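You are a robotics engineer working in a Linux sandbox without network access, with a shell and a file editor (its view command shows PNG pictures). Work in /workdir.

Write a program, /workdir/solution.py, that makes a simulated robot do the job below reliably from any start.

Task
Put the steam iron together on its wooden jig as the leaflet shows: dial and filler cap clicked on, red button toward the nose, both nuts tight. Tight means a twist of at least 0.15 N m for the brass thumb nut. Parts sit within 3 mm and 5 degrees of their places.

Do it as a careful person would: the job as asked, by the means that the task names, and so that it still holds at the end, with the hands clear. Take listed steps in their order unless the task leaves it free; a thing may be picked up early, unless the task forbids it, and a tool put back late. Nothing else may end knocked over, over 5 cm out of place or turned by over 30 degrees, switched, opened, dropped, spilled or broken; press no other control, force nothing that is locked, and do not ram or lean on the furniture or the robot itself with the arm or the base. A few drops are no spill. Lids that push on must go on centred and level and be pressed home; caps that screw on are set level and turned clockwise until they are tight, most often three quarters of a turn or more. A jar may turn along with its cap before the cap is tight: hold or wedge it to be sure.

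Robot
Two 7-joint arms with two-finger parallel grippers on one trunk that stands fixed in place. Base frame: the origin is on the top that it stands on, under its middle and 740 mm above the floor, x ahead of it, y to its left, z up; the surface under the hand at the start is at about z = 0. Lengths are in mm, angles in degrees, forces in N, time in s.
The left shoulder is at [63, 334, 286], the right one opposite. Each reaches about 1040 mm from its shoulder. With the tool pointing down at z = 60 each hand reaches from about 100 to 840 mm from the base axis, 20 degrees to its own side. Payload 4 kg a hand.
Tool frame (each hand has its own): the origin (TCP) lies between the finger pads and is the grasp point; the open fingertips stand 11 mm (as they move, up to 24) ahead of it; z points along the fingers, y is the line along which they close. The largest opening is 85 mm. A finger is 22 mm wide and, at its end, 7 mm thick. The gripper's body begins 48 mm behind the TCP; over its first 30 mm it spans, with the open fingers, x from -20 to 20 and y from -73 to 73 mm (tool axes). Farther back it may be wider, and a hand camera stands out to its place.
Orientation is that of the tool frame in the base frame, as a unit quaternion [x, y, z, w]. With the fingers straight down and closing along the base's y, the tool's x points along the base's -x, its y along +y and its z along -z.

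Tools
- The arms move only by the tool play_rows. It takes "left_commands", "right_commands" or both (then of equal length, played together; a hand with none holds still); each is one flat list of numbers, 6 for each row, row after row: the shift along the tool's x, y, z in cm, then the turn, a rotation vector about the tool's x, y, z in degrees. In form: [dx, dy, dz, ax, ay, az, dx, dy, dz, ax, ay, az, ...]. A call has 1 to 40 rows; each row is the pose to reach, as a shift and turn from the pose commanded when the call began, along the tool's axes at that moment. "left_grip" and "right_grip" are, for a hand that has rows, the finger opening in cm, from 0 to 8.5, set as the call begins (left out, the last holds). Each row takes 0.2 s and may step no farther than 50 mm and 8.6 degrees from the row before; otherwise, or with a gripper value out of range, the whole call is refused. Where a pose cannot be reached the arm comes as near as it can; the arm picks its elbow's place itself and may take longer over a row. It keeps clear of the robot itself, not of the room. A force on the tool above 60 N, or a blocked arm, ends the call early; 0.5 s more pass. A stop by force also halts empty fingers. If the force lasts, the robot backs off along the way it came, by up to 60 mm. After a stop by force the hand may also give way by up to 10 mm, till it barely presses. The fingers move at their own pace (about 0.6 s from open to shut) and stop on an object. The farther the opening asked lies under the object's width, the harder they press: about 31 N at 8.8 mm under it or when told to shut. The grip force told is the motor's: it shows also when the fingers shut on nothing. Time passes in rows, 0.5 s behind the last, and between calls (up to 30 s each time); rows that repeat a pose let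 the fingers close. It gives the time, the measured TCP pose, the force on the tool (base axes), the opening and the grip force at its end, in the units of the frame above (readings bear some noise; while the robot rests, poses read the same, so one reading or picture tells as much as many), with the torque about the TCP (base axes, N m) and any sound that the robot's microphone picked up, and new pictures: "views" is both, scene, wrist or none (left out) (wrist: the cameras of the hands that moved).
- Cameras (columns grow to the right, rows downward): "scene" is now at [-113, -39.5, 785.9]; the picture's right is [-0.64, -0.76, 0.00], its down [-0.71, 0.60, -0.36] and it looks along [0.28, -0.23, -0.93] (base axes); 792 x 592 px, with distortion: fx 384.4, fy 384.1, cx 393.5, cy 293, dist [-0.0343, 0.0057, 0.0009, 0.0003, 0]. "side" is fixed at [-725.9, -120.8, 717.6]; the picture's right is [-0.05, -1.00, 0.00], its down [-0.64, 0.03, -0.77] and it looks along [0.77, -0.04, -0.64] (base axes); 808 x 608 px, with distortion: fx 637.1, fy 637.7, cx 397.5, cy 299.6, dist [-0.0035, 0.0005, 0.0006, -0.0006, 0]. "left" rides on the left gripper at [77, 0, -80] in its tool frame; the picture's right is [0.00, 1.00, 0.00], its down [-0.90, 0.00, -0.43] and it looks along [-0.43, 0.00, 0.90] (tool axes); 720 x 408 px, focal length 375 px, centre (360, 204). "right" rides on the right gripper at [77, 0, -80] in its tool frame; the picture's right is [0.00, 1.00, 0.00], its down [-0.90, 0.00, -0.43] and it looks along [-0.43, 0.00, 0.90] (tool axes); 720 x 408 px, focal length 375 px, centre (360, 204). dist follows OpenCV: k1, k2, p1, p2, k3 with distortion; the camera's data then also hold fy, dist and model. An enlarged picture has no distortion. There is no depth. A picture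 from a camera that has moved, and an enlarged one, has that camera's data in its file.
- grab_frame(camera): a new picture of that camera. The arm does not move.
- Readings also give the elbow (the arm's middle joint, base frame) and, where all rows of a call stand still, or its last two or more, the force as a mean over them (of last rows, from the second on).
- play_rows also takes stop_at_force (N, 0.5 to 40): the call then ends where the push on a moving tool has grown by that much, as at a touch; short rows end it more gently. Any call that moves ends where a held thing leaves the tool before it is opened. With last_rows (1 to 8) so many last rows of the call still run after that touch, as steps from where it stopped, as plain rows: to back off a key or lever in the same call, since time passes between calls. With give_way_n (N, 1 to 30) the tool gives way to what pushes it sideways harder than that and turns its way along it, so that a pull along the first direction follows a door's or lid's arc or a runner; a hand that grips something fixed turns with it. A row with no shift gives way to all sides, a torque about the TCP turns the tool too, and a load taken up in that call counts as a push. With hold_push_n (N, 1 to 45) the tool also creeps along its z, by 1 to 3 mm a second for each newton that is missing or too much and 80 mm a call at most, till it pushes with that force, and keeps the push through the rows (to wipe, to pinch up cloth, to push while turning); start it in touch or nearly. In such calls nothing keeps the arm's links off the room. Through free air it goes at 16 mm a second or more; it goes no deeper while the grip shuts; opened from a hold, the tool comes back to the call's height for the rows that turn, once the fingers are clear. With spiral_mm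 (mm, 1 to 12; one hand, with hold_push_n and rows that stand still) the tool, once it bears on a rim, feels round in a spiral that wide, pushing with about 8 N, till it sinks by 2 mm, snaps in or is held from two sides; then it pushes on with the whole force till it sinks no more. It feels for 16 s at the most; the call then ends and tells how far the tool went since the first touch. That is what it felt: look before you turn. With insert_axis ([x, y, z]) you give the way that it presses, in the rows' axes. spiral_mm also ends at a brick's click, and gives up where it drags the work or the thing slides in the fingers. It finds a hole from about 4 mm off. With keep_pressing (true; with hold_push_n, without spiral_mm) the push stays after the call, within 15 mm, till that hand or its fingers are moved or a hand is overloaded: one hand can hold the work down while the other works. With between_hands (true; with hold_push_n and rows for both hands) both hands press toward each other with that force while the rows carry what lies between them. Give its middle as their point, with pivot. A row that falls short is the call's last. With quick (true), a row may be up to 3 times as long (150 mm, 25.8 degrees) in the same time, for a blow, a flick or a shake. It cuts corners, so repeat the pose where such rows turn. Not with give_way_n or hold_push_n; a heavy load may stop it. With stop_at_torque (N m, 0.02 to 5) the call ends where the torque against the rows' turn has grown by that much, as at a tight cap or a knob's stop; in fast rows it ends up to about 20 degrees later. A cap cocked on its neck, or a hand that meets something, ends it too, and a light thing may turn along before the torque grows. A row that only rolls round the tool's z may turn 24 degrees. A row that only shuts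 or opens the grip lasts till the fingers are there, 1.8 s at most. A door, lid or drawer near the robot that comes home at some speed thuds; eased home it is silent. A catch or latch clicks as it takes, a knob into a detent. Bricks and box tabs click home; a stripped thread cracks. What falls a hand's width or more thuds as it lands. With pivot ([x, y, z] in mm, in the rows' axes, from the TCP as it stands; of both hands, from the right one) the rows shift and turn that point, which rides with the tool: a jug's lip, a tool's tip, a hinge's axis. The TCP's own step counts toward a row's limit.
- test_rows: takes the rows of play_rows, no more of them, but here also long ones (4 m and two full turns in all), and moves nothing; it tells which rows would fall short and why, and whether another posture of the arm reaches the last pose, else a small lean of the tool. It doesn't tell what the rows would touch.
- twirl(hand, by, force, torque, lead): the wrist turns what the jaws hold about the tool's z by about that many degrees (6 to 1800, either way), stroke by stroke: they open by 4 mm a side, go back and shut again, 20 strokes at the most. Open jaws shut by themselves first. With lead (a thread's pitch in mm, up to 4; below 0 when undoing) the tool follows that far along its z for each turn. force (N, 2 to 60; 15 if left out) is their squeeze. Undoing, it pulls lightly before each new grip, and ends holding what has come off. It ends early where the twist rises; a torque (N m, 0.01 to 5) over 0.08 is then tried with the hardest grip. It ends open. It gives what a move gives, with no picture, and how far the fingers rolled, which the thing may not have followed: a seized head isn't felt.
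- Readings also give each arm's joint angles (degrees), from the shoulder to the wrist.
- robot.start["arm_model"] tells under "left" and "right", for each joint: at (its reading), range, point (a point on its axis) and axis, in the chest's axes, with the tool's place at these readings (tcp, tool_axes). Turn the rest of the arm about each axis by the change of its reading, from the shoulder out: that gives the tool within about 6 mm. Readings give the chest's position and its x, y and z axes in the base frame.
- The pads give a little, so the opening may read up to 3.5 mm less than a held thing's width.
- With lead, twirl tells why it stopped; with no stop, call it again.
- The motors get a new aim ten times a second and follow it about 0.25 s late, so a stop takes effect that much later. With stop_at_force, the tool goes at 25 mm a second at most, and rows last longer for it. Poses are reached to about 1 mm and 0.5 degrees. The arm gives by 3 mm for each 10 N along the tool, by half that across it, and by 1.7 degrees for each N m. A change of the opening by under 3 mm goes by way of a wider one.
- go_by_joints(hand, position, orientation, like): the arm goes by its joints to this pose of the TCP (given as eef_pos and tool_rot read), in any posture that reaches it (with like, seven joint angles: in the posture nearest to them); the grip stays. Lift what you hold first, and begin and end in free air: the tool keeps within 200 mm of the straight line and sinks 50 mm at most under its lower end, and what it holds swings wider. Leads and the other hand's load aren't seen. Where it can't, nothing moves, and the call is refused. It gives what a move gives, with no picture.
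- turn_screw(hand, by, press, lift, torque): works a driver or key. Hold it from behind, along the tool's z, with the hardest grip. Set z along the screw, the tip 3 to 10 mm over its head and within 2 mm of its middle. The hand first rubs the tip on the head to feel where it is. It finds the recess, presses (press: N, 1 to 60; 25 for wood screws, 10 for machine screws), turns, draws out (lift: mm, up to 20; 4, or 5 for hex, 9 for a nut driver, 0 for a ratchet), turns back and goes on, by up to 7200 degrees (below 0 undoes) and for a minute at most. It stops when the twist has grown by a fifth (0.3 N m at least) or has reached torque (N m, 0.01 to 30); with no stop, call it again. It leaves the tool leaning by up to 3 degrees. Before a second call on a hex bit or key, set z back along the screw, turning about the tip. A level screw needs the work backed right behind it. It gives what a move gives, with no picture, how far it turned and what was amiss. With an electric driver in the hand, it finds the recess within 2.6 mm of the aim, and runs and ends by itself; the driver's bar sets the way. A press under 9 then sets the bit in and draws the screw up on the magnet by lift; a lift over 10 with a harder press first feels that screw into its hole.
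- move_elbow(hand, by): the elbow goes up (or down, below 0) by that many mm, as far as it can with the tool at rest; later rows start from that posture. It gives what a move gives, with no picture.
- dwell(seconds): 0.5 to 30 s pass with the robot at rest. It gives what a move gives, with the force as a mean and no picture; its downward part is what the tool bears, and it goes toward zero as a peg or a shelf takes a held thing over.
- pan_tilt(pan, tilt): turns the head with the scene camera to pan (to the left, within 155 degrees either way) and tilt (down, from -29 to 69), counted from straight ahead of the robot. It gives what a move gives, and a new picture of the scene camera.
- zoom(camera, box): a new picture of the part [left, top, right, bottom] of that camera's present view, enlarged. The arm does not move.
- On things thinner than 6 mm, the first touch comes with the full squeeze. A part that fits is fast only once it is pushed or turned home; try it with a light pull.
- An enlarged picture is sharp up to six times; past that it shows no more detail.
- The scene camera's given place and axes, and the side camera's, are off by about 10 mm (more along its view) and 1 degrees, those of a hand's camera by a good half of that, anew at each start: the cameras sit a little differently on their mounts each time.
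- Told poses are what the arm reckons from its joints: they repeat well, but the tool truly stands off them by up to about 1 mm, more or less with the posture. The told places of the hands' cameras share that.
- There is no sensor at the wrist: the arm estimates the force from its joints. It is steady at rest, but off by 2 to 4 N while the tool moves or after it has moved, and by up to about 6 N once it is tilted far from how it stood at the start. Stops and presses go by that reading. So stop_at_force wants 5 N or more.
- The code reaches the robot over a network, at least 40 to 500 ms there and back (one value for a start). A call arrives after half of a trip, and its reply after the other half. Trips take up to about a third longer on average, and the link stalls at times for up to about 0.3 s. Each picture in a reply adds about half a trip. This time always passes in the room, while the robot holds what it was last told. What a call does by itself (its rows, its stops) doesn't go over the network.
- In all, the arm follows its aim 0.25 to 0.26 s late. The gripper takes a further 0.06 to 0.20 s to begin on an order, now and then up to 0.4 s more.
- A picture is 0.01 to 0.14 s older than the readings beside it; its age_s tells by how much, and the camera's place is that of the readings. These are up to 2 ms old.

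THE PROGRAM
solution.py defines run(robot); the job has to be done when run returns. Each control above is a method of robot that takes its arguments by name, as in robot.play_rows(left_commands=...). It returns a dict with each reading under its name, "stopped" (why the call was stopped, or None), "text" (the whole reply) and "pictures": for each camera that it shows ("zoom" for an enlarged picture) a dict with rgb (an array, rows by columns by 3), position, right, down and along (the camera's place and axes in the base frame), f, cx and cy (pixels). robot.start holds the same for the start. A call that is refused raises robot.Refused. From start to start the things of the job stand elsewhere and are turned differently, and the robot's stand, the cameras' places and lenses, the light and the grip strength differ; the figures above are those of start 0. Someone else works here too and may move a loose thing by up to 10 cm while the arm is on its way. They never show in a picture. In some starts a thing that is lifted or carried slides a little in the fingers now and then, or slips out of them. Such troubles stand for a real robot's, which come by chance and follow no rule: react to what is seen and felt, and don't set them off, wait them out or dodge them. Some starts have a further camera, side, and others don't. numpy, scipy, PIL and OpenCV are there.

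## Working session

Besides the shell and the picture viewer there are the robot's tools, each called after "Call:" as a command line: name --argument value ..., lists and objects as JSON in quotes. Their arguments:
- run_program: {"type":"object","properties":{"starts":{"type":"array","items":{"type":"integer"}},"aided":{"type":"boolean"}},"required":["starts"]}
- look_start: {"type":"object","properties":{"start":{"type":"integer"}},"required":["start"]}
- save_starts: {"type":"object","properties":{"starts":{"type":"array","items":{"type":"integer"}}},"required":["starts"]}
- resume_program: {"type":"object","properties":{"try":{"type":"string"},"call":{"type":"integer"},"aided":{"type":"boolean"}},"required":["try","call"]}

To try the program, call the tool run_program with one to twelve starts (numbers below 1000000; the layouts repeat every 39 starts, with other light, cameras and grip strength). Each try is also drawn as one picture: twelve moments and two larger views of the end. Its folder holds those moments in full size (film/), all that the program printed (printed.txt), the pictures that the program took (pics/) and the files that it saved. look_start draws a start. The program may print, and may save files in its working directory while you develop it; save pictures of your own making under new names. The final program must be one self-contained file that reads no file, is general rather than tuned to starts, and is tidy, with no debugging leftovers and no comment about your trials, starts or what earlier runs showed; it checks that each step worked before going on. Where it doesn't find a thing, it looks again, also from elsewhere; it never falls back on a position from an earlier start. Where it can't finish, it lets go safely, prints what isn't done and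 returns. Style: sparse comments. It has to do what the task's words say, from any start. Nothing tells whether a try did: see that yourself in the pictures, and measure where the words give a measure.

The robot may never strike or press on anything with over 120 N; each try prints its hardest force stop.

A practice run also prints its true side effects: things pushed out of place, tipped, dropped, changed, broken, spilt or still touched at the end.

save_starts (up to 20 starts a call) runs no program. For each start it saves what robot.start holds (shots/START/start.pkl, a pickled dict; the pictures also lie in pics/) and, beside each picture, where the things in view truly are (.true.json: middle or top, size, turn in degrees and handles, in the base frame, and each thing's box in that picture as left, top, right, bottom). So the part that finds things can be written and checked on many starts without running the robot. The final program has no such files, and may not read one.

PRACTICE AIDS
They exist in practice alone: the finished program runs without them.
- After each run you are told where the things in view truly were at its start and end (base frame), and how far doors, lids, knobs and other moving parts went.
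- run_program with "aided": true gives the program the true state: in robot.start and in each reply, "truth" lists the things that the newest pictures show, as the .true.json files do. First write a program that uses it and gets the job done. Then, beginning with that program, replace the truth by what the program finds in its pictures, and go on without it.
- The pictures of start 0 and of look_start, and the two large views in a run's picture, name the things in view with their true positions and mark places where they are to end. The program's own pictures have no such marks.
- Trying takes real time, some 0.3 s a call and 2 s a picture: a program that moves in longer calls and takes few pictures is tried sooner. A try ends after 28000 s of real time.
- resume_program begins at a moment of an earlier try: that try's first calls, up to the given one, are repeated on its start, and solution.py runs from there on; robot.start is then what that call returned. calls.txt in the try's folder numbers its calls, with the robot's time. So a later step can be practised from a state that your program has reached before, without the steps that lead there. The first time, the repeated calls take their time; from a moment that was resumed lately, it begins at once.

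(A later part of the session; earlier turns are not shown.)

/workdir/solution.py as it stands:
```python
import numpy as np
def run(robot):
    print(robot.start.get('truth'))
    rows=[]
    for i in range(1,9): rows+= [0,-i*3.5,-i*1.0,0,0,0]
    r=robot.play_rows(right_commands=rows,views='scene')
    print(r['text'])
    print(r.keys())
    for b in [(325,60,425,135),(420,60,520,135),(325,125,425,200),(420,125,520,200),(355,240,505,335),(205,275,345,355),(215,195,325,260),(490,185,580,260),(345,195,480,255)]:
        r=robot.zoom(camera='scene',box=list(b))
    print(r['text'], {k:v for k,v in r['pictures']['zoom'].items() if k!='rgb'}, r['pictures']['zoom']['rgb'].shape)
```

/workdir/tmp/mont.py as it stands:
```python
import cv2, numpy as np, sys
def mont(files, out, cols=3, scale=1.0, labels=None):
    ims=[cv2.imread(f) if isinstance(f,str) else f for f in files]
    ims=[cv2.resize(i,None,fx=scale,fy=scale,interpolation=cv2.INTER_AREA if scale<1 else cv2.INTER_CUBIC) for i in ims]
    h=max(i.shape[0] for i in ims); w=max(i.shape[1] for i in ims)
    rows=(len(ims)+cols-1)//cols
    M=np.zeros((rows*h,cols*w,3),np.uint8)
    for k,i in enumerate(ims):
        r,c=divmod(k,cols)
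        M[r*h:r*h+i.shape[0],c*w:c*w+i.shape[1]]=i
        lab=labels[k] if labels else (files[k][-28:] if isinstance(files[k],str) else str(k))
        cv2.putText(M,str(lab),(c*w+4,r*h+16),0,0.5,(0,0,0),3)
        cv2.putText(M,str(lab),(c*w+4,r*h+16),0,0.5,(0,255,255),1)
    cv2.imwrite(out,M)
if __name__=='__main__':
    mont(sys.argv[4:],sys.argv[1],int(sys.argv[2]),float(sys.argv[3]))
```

Call:
run_program --starts '[4]' --aided true

```text
start 4: the program ran to its end; ended at 5 s after 10 calls; force stops 0; side effects: none; picture: runs/003_start4/film.png
truly, at the start (base frame, mm): sole plate middle [201.0, 232.0, 67.0], turned -97.0 degrees; cream heat shield middle [203.0, -460.0, 9.0], turned -87.0 degrees; green water tank middle [437.0, 276.0, 19.0], turned 70.0 degrees; grey handle middle [402.0, -372.0, 33.0], turned 42.0 degrees; black heat dial middle [433.0, -202.0, 8.0], turned -21.0 degrees; yellow filler cap middle [473.0, -25.0, 8.0], turned 65.0 degrees; brass thumb nut middle [108.0, -4.0, 7.0], turned 163.0 degrees; brass thumb nut middle [376.0, 56.0, 7.0], turned 61.0 degrees; leaflet middle [610.0, -108.0, 133.0], turned -92.0 degrees
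truly, at the end (base frame, mm): sole plate middle [201.0, 232.0, 67.0], turned -97.0 degrees; cream heat shield middle [203.0, -460.0, 9.0], turned -87.0 degrees; green water tank middle [437.0, 276.0, 19.0], turned 70.0 degrees; grey handle middle [402.0, -372.0, 33.0], turned 42.0 degrees; black heat dial middle [433.0, -202.0, 8.0], turned -21.0 degrees; yellow filler cap middle [473.0, -25.0, 8.0], turned 65.0 degrees; brass thumb nut middle [108.0, -4.0, 7.0], turned 163.0 degrees; brass thumb nut middle [376.0, 56.0, 7.0], turned 61.0 degrees; leaflet middle [610.0, -108.0, 133.0], turned -92.0 degrees
water tank', 'centre': [437.0, 276.0, 19.0], 'size': [225.0, 59.0, 37.0], 'yaw': 70.0, 'tilt': 0, 'foot_top_z': [0.0, 37.0]}, {'name': 'grey handle', 'centre': [402.0, -372.0, 33.0], 'size': [166.0, 38.0, 66.0], 'yaw': 42.0, 'tilt': 0, 'foot_top_z': [0.0, 66.0]}, {'name': 'black heat dial', 'centre': [433.0, -202.0, 8.0], 'size': [40.0, 38.0, 16.0], 'yaw': -21.0, 'tilt': 0, 'foot_top_z': [0.0, 16.0]}, {'name': 'yellow filler cap', 'centre': [473.0, -25.0, 8.0], 'size': [24.0, 24.0, 16.0], 'yaw': 65.0, 'tilt': 0, 'foot_top_z': [0.0, 16.0]}, {'name': 'brass thumb nut', 'centre': [108.0, -4.0, 7.0], 'size': [24.0, 23.0, 13.0], 'yaw': 163.0, 'tilt': 0, 'foot_top_z': [0.0, 13.0]}, {'name': 'brass thumb nut', 'centre': [376.0, 56.0, 7.0], 'size': [24.0, 23.0, 13.0], 'yaw': 61.0, 'tilt': 0, 'foot_top_z': [0.0, 13.0]}, {'name': 'leaflet', 'centre': [610.0, -108.0, 133.0], 'size': [420.0, 193.0, 265.0], 'yaw': -92.0, 'tilt': 0, 'foot_top_z': [0.0, 265.0]}]
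clock: 3.0
left_eef_pos: [475.4, 263.8, 250.9]
left_tool_rot: [-0.001, 1.0, 0.0, 0.0]
left_force: [-0.9, -1.2, -0.7]
left_ft_torque: [0.18, -0.19, 0.0]
left_gripper_width: 85.2
left_finger_force: 0.0
left_joint angles: [-34.3, 35.2, -70.6, 93.6, 34.1, 76.0, 138.2]
left_elbow: [250.9, 472.1, 632.9]
right_eef_pos: [520.9, -433.7, 320.2]
right_tool_rot: [0.0, 1.0, -0.001, 0.001]
right_force: [1.2, 1.5, -1.7]
right_ft_torque: [-0.16, 0.24, 0.01]
right_gripper_width: 85.2
right_finger_force: 0.2
right_joint angles: [-40.2, 29.2, -46.9, 74.5, 21.1, 84.9, 175.2]
right_elbow: [209.0, -466.1, 655.1]
right joints allow a turn about the tool's z of: [360.0, -30.0]
chest position: [0.1, -0.2, 285.8]
chest axes: [[1.0, 0.0, 0.0], [0.0, 1.0, 0.0], [0.0, 0.0, 1.0]]
head pan, tilt: [-3.6, 66.2]
dict_keys(['stopped', 'text', 'clock', 'left_eef_pos', 'left_tool_rot', 'left_force', 'left_ft_torque', 'left_gripper_width', 'left_finger_force', 'left_joint angles', 'left_elbow', 'right_eef_pos', 'right_tool_rot', 'right_force', 'right_ft_torque', 'right_gripper_width', 'right_finger_force', 'right_joint angles', 'right_elbow', "right joints allow a turn about the tool's z of", 'chest position', 'chest axes', 'head pan, tilt', 'truth', 'pictures'])
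5.84 times; it has an f, cx and cy of its own {'position': array([-94.9,  -4.1, 788.7]), 'right': array([-0.0629, -0.998 ,  0.    ]), 'down': array([-0.9134,  0.0576, -0.4031]), 'along': array([ 0.4023, -0.0254, -0.9152]), 'f': 2211.5, 'cx': 284.4, 'cy': 693.0, 'age_s': 0.035} (588, 792, 3)
```

```bash
cd /workdir; ls -R runs/003_start4; cat runs/003_start4/calls.txt; python3 tmp/mont.py tmp/m1.png 2 1 runs/003_start4/pics/00[2345]_zoom.png
```

```text
runs/003_start4:
calls.txt
film
film.png
pics
printed.txt
solution.py

runs/003_start4/film:
00_0s.png
01_0s.png
02_0s.png
03_3s.png
04_3s.png
05_3s.png
06_3s.png
07_3s.png
08_3s.png
09_5s.png
10_5s.png
11_5s.png

runs/003_start4/pics:
000_left.json
000_left.png
000_right.json
000_right.png
000_scene.json
000_scene.png
000_side.json
000_side.png
001_scene.json
001_scene.png
002_zoom.json
002_zoom.png
003_zoom.json
003_zoom.png
004_zoom.json
004_zoom.png
005_zoom.json
005_zoom.png
006_zoom.json
006_zoom.png
007_zoom.json
007_zoom.png
008_zoom.json
008_zoom.png
009_zoom.json
009_zoom.png
010_zoom.json
010_zoom.png
1 3.0 s play_rows
2 3.2 s zoom
3 3.4 s zoom
4 3.7 s zoom
5 3.9 s zoom
6 4.1 s zoom
7 4.4 s zoom
8 4.6 s zoom
9 4.9 s zoom
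10 5.1 s zoom
```

View /workdir/runs/003_start4/film.png

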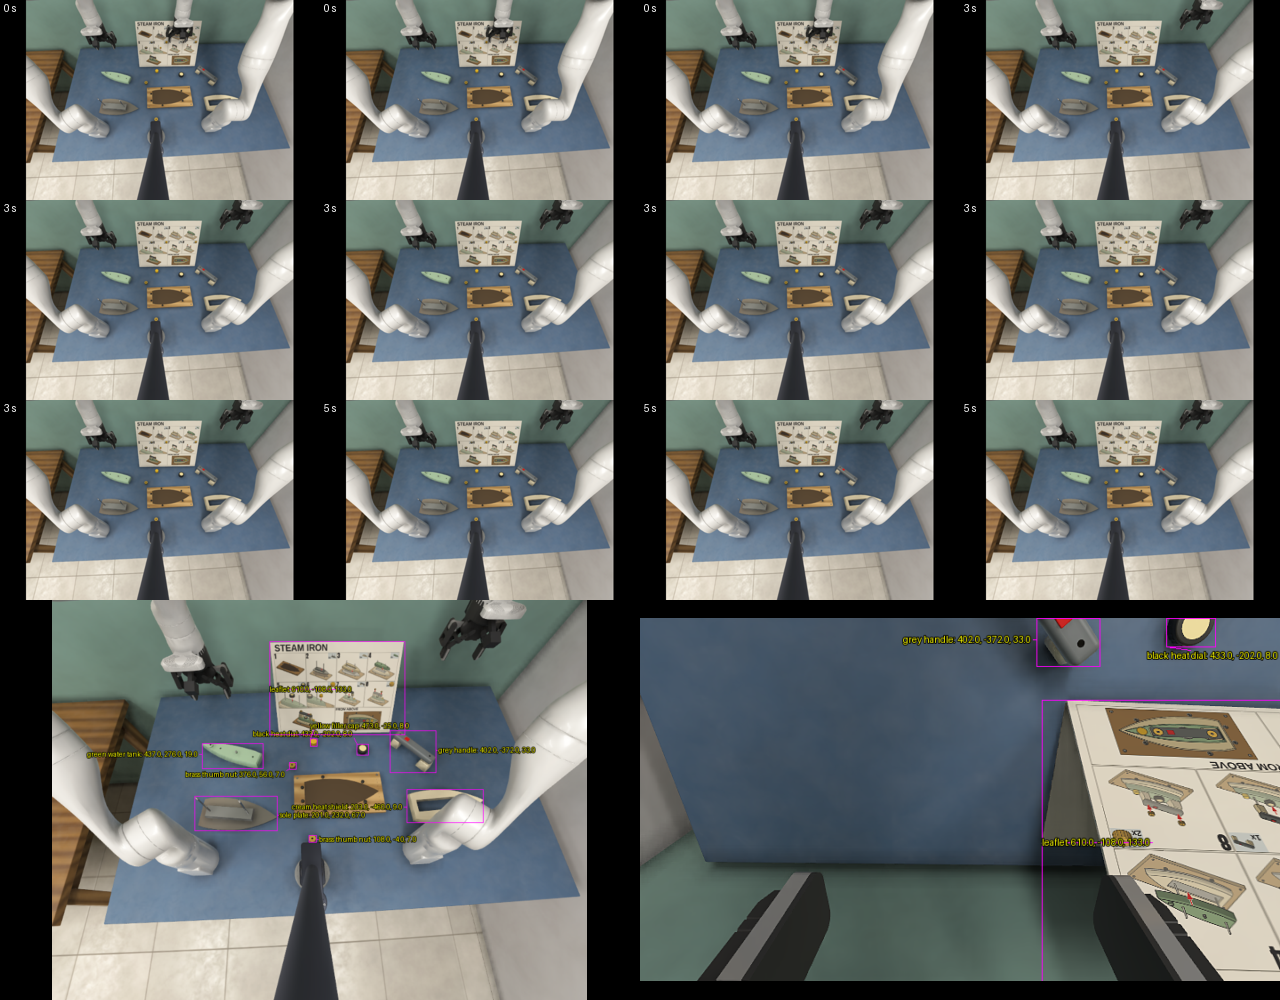

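View /workdir/tmp/m1.png

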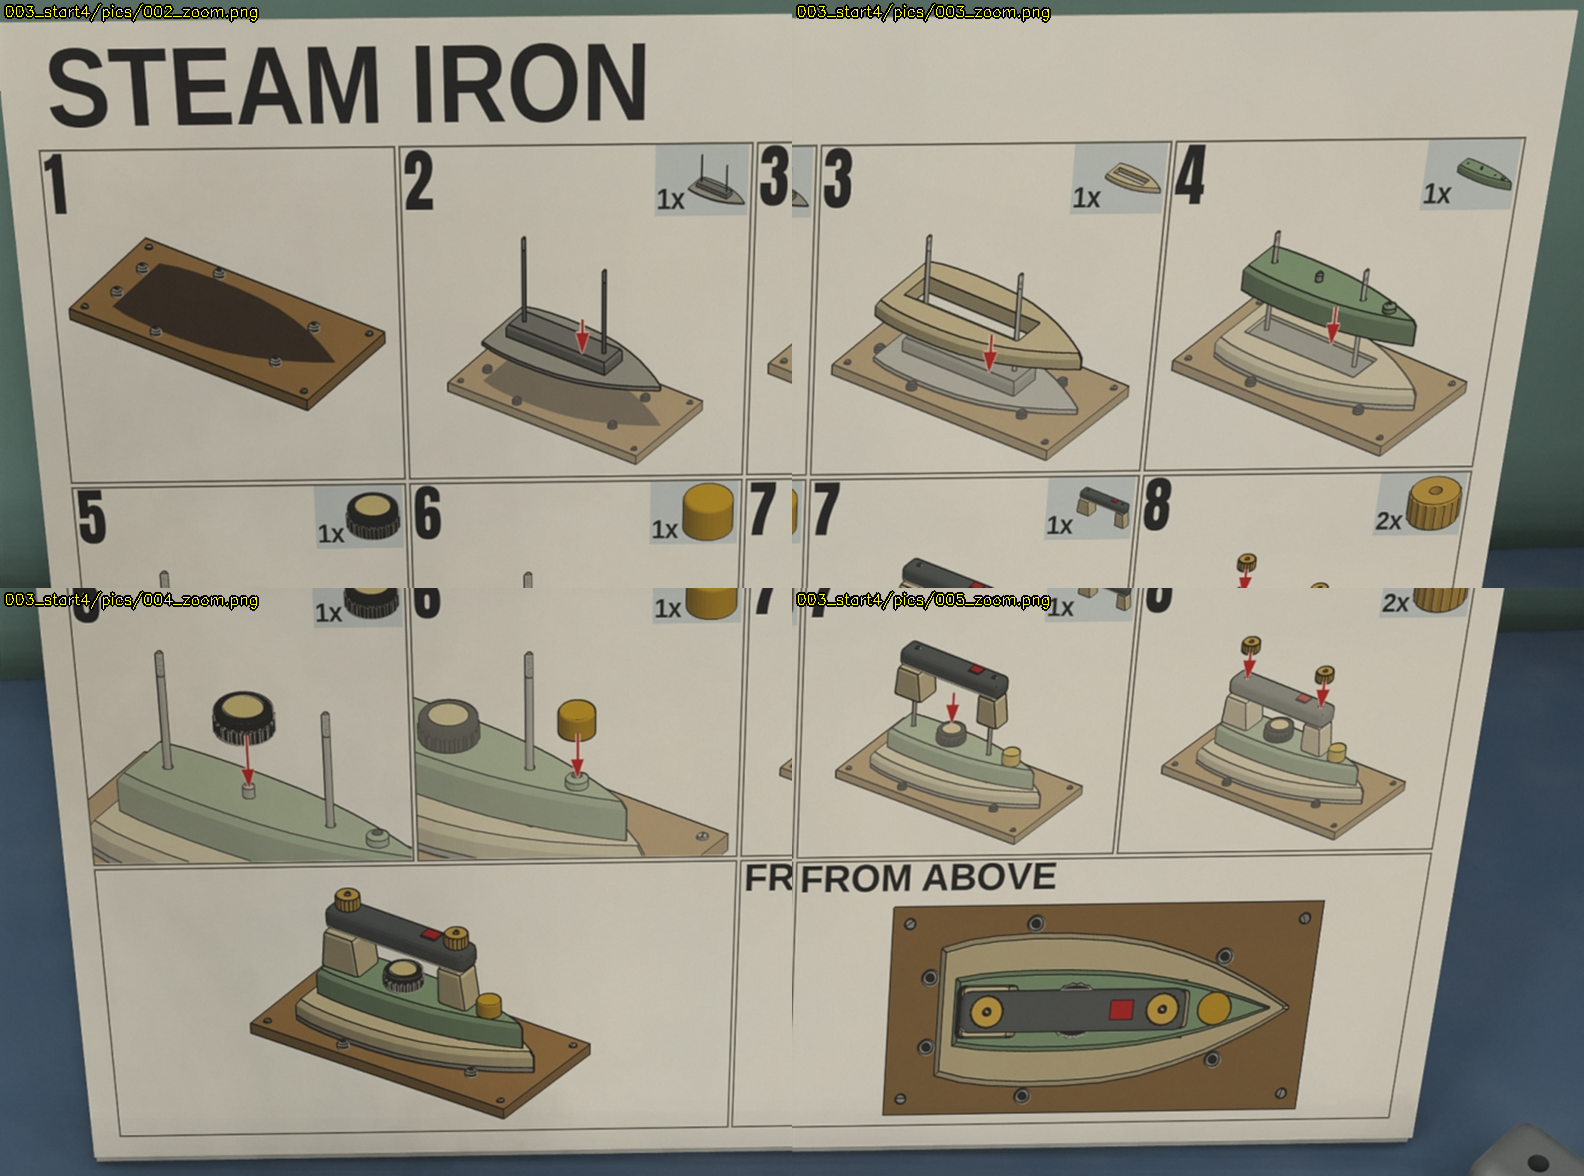

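```bash
cd /workdir; python3 tmp/mont.py tmp/m2.png 2 1 runs/003_start4/pics/00[6789]_zoom.png runs/003_start4/pics/010_zoom.png
```

```text
(no output)
```

View /workdir/tmp/m2.png

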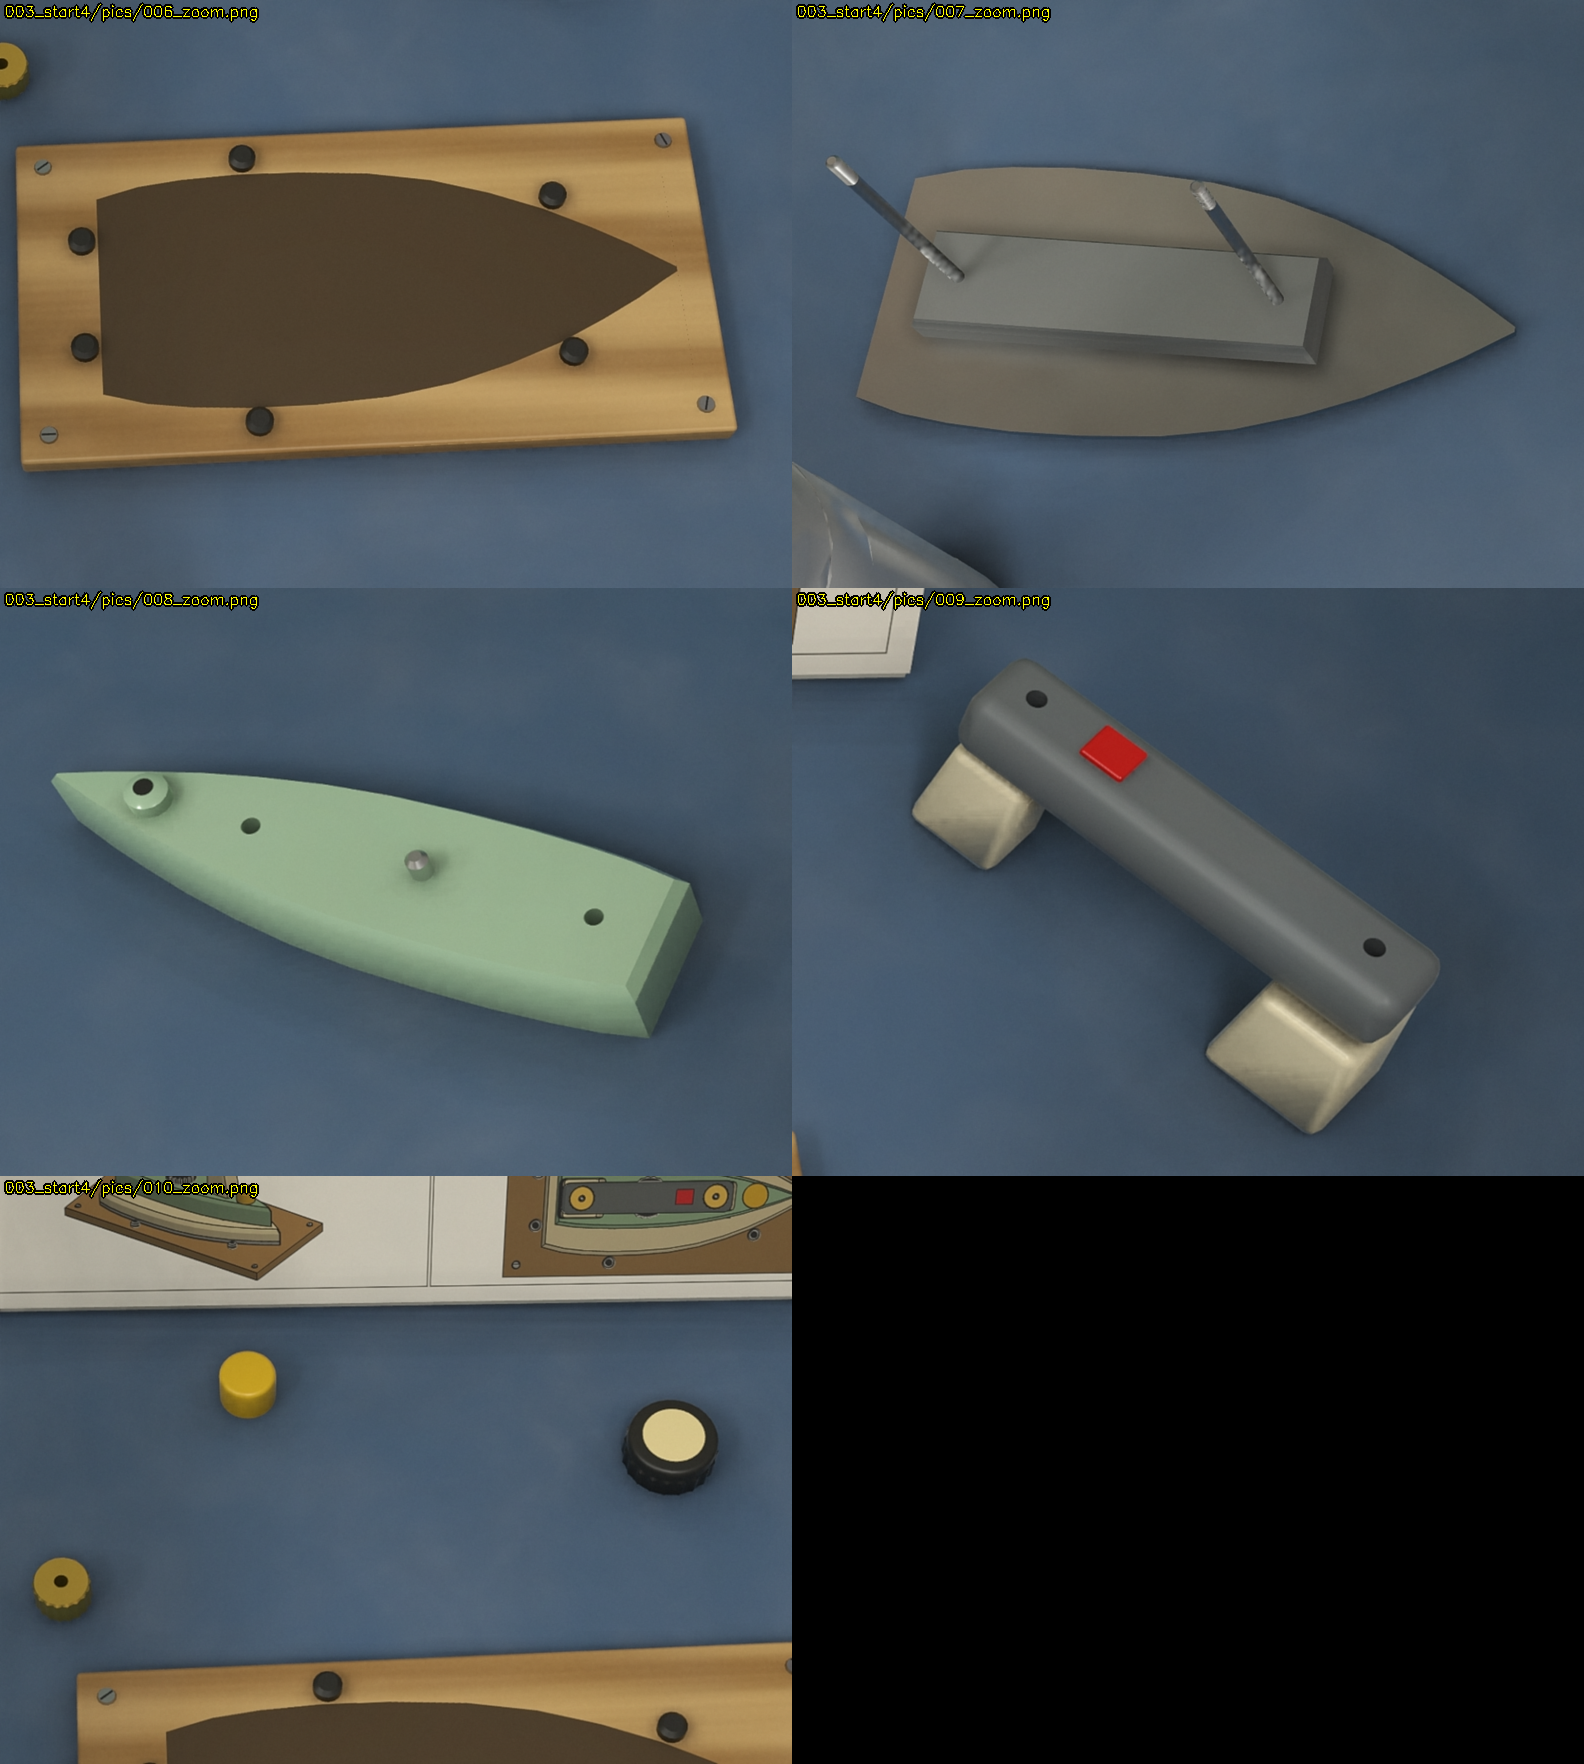

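```bash
cd /workdir; cat > tmp/lib0.py <<'E'
import numpy as np, time
from scipy.spatial.transform import Rotation as Rot
np.set_printoptions(precision=2,suppress=True,linewidth=160)
def down(yaw,pitch=0,roll=0):
    # tool x heading = yaw
    R=Rot.from_euler('z',yaw,degrees=True).as_matrix()@np.diag([1.,-1,-1])
    return R@Rot.from_euler('yx',[pitch,roll],degrees=True).as_matrix()
class B:
    def __init__(s,robot):
        s.r=robot; s.last=robot.start
    def call(s,name,**k):
        r=getattr(s.r,name)(**k)
        if 'left_eef_pos' in r: s.last=r
        return r
    def pose(s,h):
        return np.array(s.last[h+'_eef_pos'],float),Rot.from_quat(s.last[h+'_tool_rot']).as_matrix()
    def rows(s,h,p,R,step=35,astep=7,hold=2):
        p0,R0=s.pose(h)
        if R is None: R=R0
        d=R0.T@(np.array(p,float)-p0); a=Rot.from_matrix(R0.T@R).as_rotvec(degrees=True)
        n=int(max(1,np.ceil(np.linalg.norm(d)/step),np.ceil(np.linalg.norm(a)/astep)))
        rows=[list(d/10*i/n)+list(a*i/n) for i in range(1,n+1)]
        return rows+[rows[-1]]*hold
    def move(s,h,p,R=None,grip=None,step=35,astep=7,hold=2,**k):
        rows=s.rows(h,p,R,step,astep,hold)[:40]
        k[h+'_commands']=[float(x) for r in rows for x in r]
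        if grip is not None: k[h+'_grip']=grip/10
        r=s.call('play_rows',**k)
        if r['stopped']: print('STOP',r['stopped'])
        return r
    def joints(s,h,p,R,like=None):
        k=dict(hand=h,position=[float(x) for x in p],orientation=[float(x) for x in Rot.from_matrix(R).as_quat()])
        if like is not None: k['like']=like
        return s.call('go_by_joints',**k)
    def truth(s,name):
        return [t for t in s.r.start['truth'] if name in t['name']]
def proj(c,P):
    d=np.atleast_2d(P)-c['position']
    z=d@c['along']
    return np.stack([c['cx']+c['f']*(d@c['right'])/z,c['cy']+c['f']*(d@c['down'])/z],-1)
def zoomat(b,cam,c,P,half):
    u=proj(c,P)[0]; H,W=c['rgb'].shape[:2]
    hy=half*H/W
    x=min(max(u[0],half),W-half); y=min(max(u[1],hy),H-hy)
    return b.call('zoom',camera=cam,box=[int(x-half),int(y-hy),int(x+half),int(y+hy)])
def extra(r):
    return [l for l in r['text'].split('\n') if not l.startswith(('left_','right_','chest','head','clock'))]
E
cat tmp/lib0.py > solution.py; cat >> solution.py <<'E'
def run(robot):
    b=B(robot); t0=time.time()
    h='right'
    r=b.move(h,[330,-150,250],down(180)); print(r['clock'],r[h+'_eef_pos'],r[h+'_tool_rot'],extra(r))
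    for i in range(3):
        r=b.call('dwell',seconds=0.5); print(r['clock'],r[h+'_eef_pos'],r[h+'_tool_rot'],r[h+'_force'])
    for i in range(3):
        r=b.move(h,[330,-150,250],down(180)); print(r['clock'],r[h+'_eef_pos'],r[h+'_tool_rot'],r[h+'_force'])
    for d in [0.2,0.4,0.6,0.8,1,0.8,0.6,0.4,.2,0]:
        rows=[0.02*(1 if d>0 and len(b.__dict__.setdefault('L',[]))<5 else -1),0,0,0,0,0]*3; b.L.append(d)
        r=b.call('play_rows',right_commands=rows); print(r['clock'],r[h+'_eef_pos'],r[h+'_tool_rot'],r[h+'_force'])
    side=robot.start['pictures']['side']
    print('t',time.time()-t0)
    for yaw,g in [(180,85),(270,85),(270,0),(180,40)]:
        r=b.move(h,[330,-150,250],down(yaw),grip=g,hold=4); print(r['clock'],r[h+'_eef_pos'],r[h+'_tool_rot'],r[h+'_gripper_width'],extra(r))
        zoomat(b,'side',side,[330,-150,330],110)
        b.call('grab_frame',camera='right')
    print('t',time.time()-t0)
    print(b.call('test_rows',right_commands=[0,0,0,0,0,90,100,0,0,0,0,0])['text'])
    r=b.call('test_rows',right_commands=[0,0,0,0,0,-10]); print(r)
E
```

```text
(no output)
```

Call:
run_program --starts '[4]' --aided true

```text
start 4: the program ran to its end; ended at 36 s after 31 calls; force stops 0; side effects: none; picture: runs/004_start4/film.png
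truly, at the start (base frame, mm): sole plate middle [201.0, 232.0, 67.0], turned -97.0 degrees; cream heat shield middle [203.0, -460.0, 9.0], turned -87.0 degrees; green water tank middle [437.0, 276.0, 19.0], turned 70.0 degrees; grey handle middle [402.0, -372.0, 33.0], turned 42.0 degrees; black heat dial middle [433.0, -202.0, 8.0], turned -21.0 degrees; yellow filler cap middle [473.0, -25.0, 8.0], turned 65.0 degrees; brass thumb nut middle [108.0, -4.0, 7.0], turned 163.0 degrees; brass thumb nut middle [376.0, 56.0, 7.0], turned 61.0 degrees; leaflet middle [610.0, -108.0, 133.0], turned -92.0 degrees
truly, at the end (base frame, mm): sole plate middle [201.0, 232.0, 67.0], turned -97.0 degrees; cream heat shield middle [203.0, -460.0, 9.0], turned -87.0 degrees; green water tank middle [437.0, 276.0, 19.0], turned 70.0 degrees; grey handle middle [402.0, -372.0, 33.0], turned 42.0 degrees; black heat dial middle [433.0, -202.0, 8.0], turned -21.0 degrees; yellow filler cap middle [473.0, -25.0, 8.0], turned 65.0 degrees; brass thumb nut middle [108.0, -4.0, 7.0], turned 163.0 degrees; brass thumb nut middle [376.0, 56.0, 7.0], turned 61.0 degrees; leaflet middle [610.0, -108.0, 133.0], turned -92.0 degrees
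50.1, 249.9] [0.0, 1.0, 0.0, 0.001] [-0.3, 2.0, -1.8]
18.2 [328.8, -150.1, 249.9] [0.0, 1.0, 0.0, 0.001] [0.0, 1.5, -1.7]
19.5 [328.8, -150.1, 249.9] [0.0, 1.0, 0.0, 0.001] [0.0, 1.2, -1.5]
20.7 [328.8, -150.1, 249.9] [0.0, 1.0, 0.0, 0.001] [0.3, 0.9, -1.2]
22.0 [329.7, -149.9, 249.8] [0.0, 1.0, 0.0, 0.001] [0.1, -0.3, -1.7]
t 11.781378746032715
23.6 [329.6, -150.9, 250.3] [0.0, 1.0, 0.0, 0.001] 85.2 ["right joints allow a turn about the tool's z of: [320.0, -110.0]"]
28.2 [330.2, -149.9, 250.0] [-0.706, 0.708, 0.001, -0.001] 85.2 ["right joints allow a turn about the tool's z of: [360.0, -20.0]"]
30.3 [329.9, -150.1, 250.2] [0.708, -0.706, 0.001, -0.001] 0.0 ["right joints allow a turn about the tool's z of: [360.0, -20.0]"]
34.8 [329.8, -149.5, 250.2] [0.0, 1.0, 0.0, 0.002] 40.0 ["right joints allow a turn about the tool's z of: [320.0, -110.0]"]
t 25.580552339553833
right hand would fall short: row 2 (row 2: joint 4 at its end (1 is at the shoulder); short by 71.0 mm and 6.0 degrees; no clear posture reaches the last pose from here; it does with the tool turned by [0.0, 30.0, 0.0] degrees about the base axes)
{'stopped': None, 'text': 'every row is in reach', 'every row is in reach': '', 'truth': [{'name': 'sole plate', 'centre': [201.0, 232.0, 67.0], 'size': [250.0, 110.0, 134.0], 'yaw': -97.0, 'tilt': 0, 'foot_top_z': [0.0, 134.0]}, {'name': 'cream heat shield', 'centre': [203.0, -460.0, 9.0], 'size': [250.0, 110.0, 18.0], 'yaw': -87.0, 'tilt': 0, 'foot_top_z': [0.0, 18.0]}, {'name': 'green water tank', 'centre': [437.0, 276.0, 19.0], 'size': [225.0, 59.0, 37.0], 'yaw': 70.0, 'tilt': 0, 'foot_top_z': [0.0, 37.0]}, {'name': 'grey handle', 'centre': [402.0, -372.0, 33.0], 'size': [166.0, 38.0, 66.0], 'yaw': 42.0, 'tilt': 0, 'foot_top_z': [0.0, 66.0]}, {'name': 'black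 heat dial', 'centre': [433.0, -202.0, 8.0], 'size': [40.0, 38.0, 16.0], 'yaw': -21.0, 'tilt': 0, 'foot_top_z': [0.0, 16.0]}, {'name': 'yellow filler cap', 'centre': [473.0, -25.0, 8.0], 'size': [24.0, 24.0, 16.0], 'yaw': 65.0, 'tilt': 0, 'foot_top_z': [0.0, 16.0]}, {'name': 'brass thumb nut', 'centre': [108.0, -4.0, 7.0], 'size': [24.0, 23.0, 13.0], 'yaw': 163.0, 'tilt': 0, 'foot_top_z': [0.0, 13.0]}, {'name': 'brass thumb nut', 'centre': [376.0, 56.0, 7.0], 'size': [24.0, 23.0, 13.0], 'yaw': 61.0, 'tilt': 0, 'foot_top_z': [0.0, 13.0]}, {'name': 'leaflet', 'centre': [610.0, -108.0, 133.0], 'size': [420.0, 193.0, 265.0], 'yaw': -92.0, 'tilt': 0, 'foot_top_z': [0.0, 265.0]}], 'pictures': {}}
```

```bash
cd /workdir; head -20 runs/004_start4/printed.txt | cut -c1-200; ls runs/004_start4/pics/*.png | tail -8; python3 tmp/mont.py tmp/m1.png 2 1 runs/004_start4/pics/*_zoom.png;  python3 tmp/mont.py tmp/m2.png 2 1 $(ls runs/004_start4/pics/*_right.png | tail -3)
```

```text
2.2 [329.5, -150.0, 250.2] [0.0, 1.0, 0.0, 0.001] ["right joints allow a turn about the tool's z of: [320.0, -110.0]"]
3.4 [329.7, -149.9, 250.1] [0.0, 1.0, 0.0, 0.001] [0.8, 0.5, -1.3]
4.5 [329.7, -149.9, 250.1] [0.0, 1.0, 0.0, 0.001] [0.8, 0.4, -1.1]
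5.7 [329.7, -149.9, 250.1] [0.0, 1.0, 0.0, 0.001] [0.7, 0.0, -1.2]
6.9 [329.7, -149.9, 250.1] [0.0, 1.0, 0.0, 0.001] [1.2, 0.6, -1.1]
8.2 [330.9, -149.9, 249.7] [0.0, 1.0, 0.0, -0.004] [0.3, 0.9, -0.3]
9.4 [329.6, -150.0, 250.1] [0.0, 1.0, 0.0, 0.001] [0.2, 1.4, -1.4]
10.7 [329.6, -150.0, 250.0] [0.0, 1.0, 0.0, 0.001] [0.1, 1.0, -2.1]
11.9 [329.6, -150.0, 250.0] [0.0, 1.0, 0.0, 0.001] [-0.1, 0.8, -1.8]
13.2 [328.8, -150.1, 250.0] [0.0, 1.0, 0.0, 0.001] [-0.5, 1.4, -2.0]
14.4 [328.8, -150.1, 249.9] [0.0, 1.0, 0.0, 0.001] [-0.4, 1.8, -2.0]
15.7 [328.8, -150.1, 249.9] [0.0, 1.0, 0.0, 0.001] [-0.3, 1.9, -1.6]
17.0 [328.8, -150.1, 249.9] [0.0, 1.0, 0.0, 0.001] [-0.3, 2.0, -1.8]
18.2 [328.8, -150.1, 249.9] [0.0, 1.0, 0.0, 0.001] [0.0, 1.5, -1.7]
19.5 [328.8, -150.1, 249.9] [0.0, 1.0, 0.0, 0.001] [0.0, 1.2, -1.5]
20.7 [328.8, -150.1, 249.9] [0.0, 1.0, 0.0, 0.001] [0.3, 0.9, -1.2]
22.0 [329.7, -149.9, 249.8] [0.0, 1.0, 0.0, 0.001] [0.1, -0.3, -1.7]
t 11.781378746032715
23.6 [329.6, -150.9, 250.3] [0.0, 1.0, 0.0, 0.001] 85.2 ["right joints allow a turn about the tool's z of: [320.0, -110.0]"]
28.2 [330.2, -149.9, 250.0] [-0.706, 0.708, 0.001, -0.001] 85.2 ["right joints allow a turn about the tool's z of: [360.0, -20.0]"]
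runs/004_start4/pics/023_zoom.png
runs/004_start4/pics/024_right.png
runs/004_start4/pics/027_zoom.png
runs/004_start4/pics/028_right.png
runs/004_start4/pics/030_zoom.png
runs/004_start4/pics/031_right.png
runs/004_start4/pics/034_zoom.png
runs/004_start4/pics/035_right.png
```

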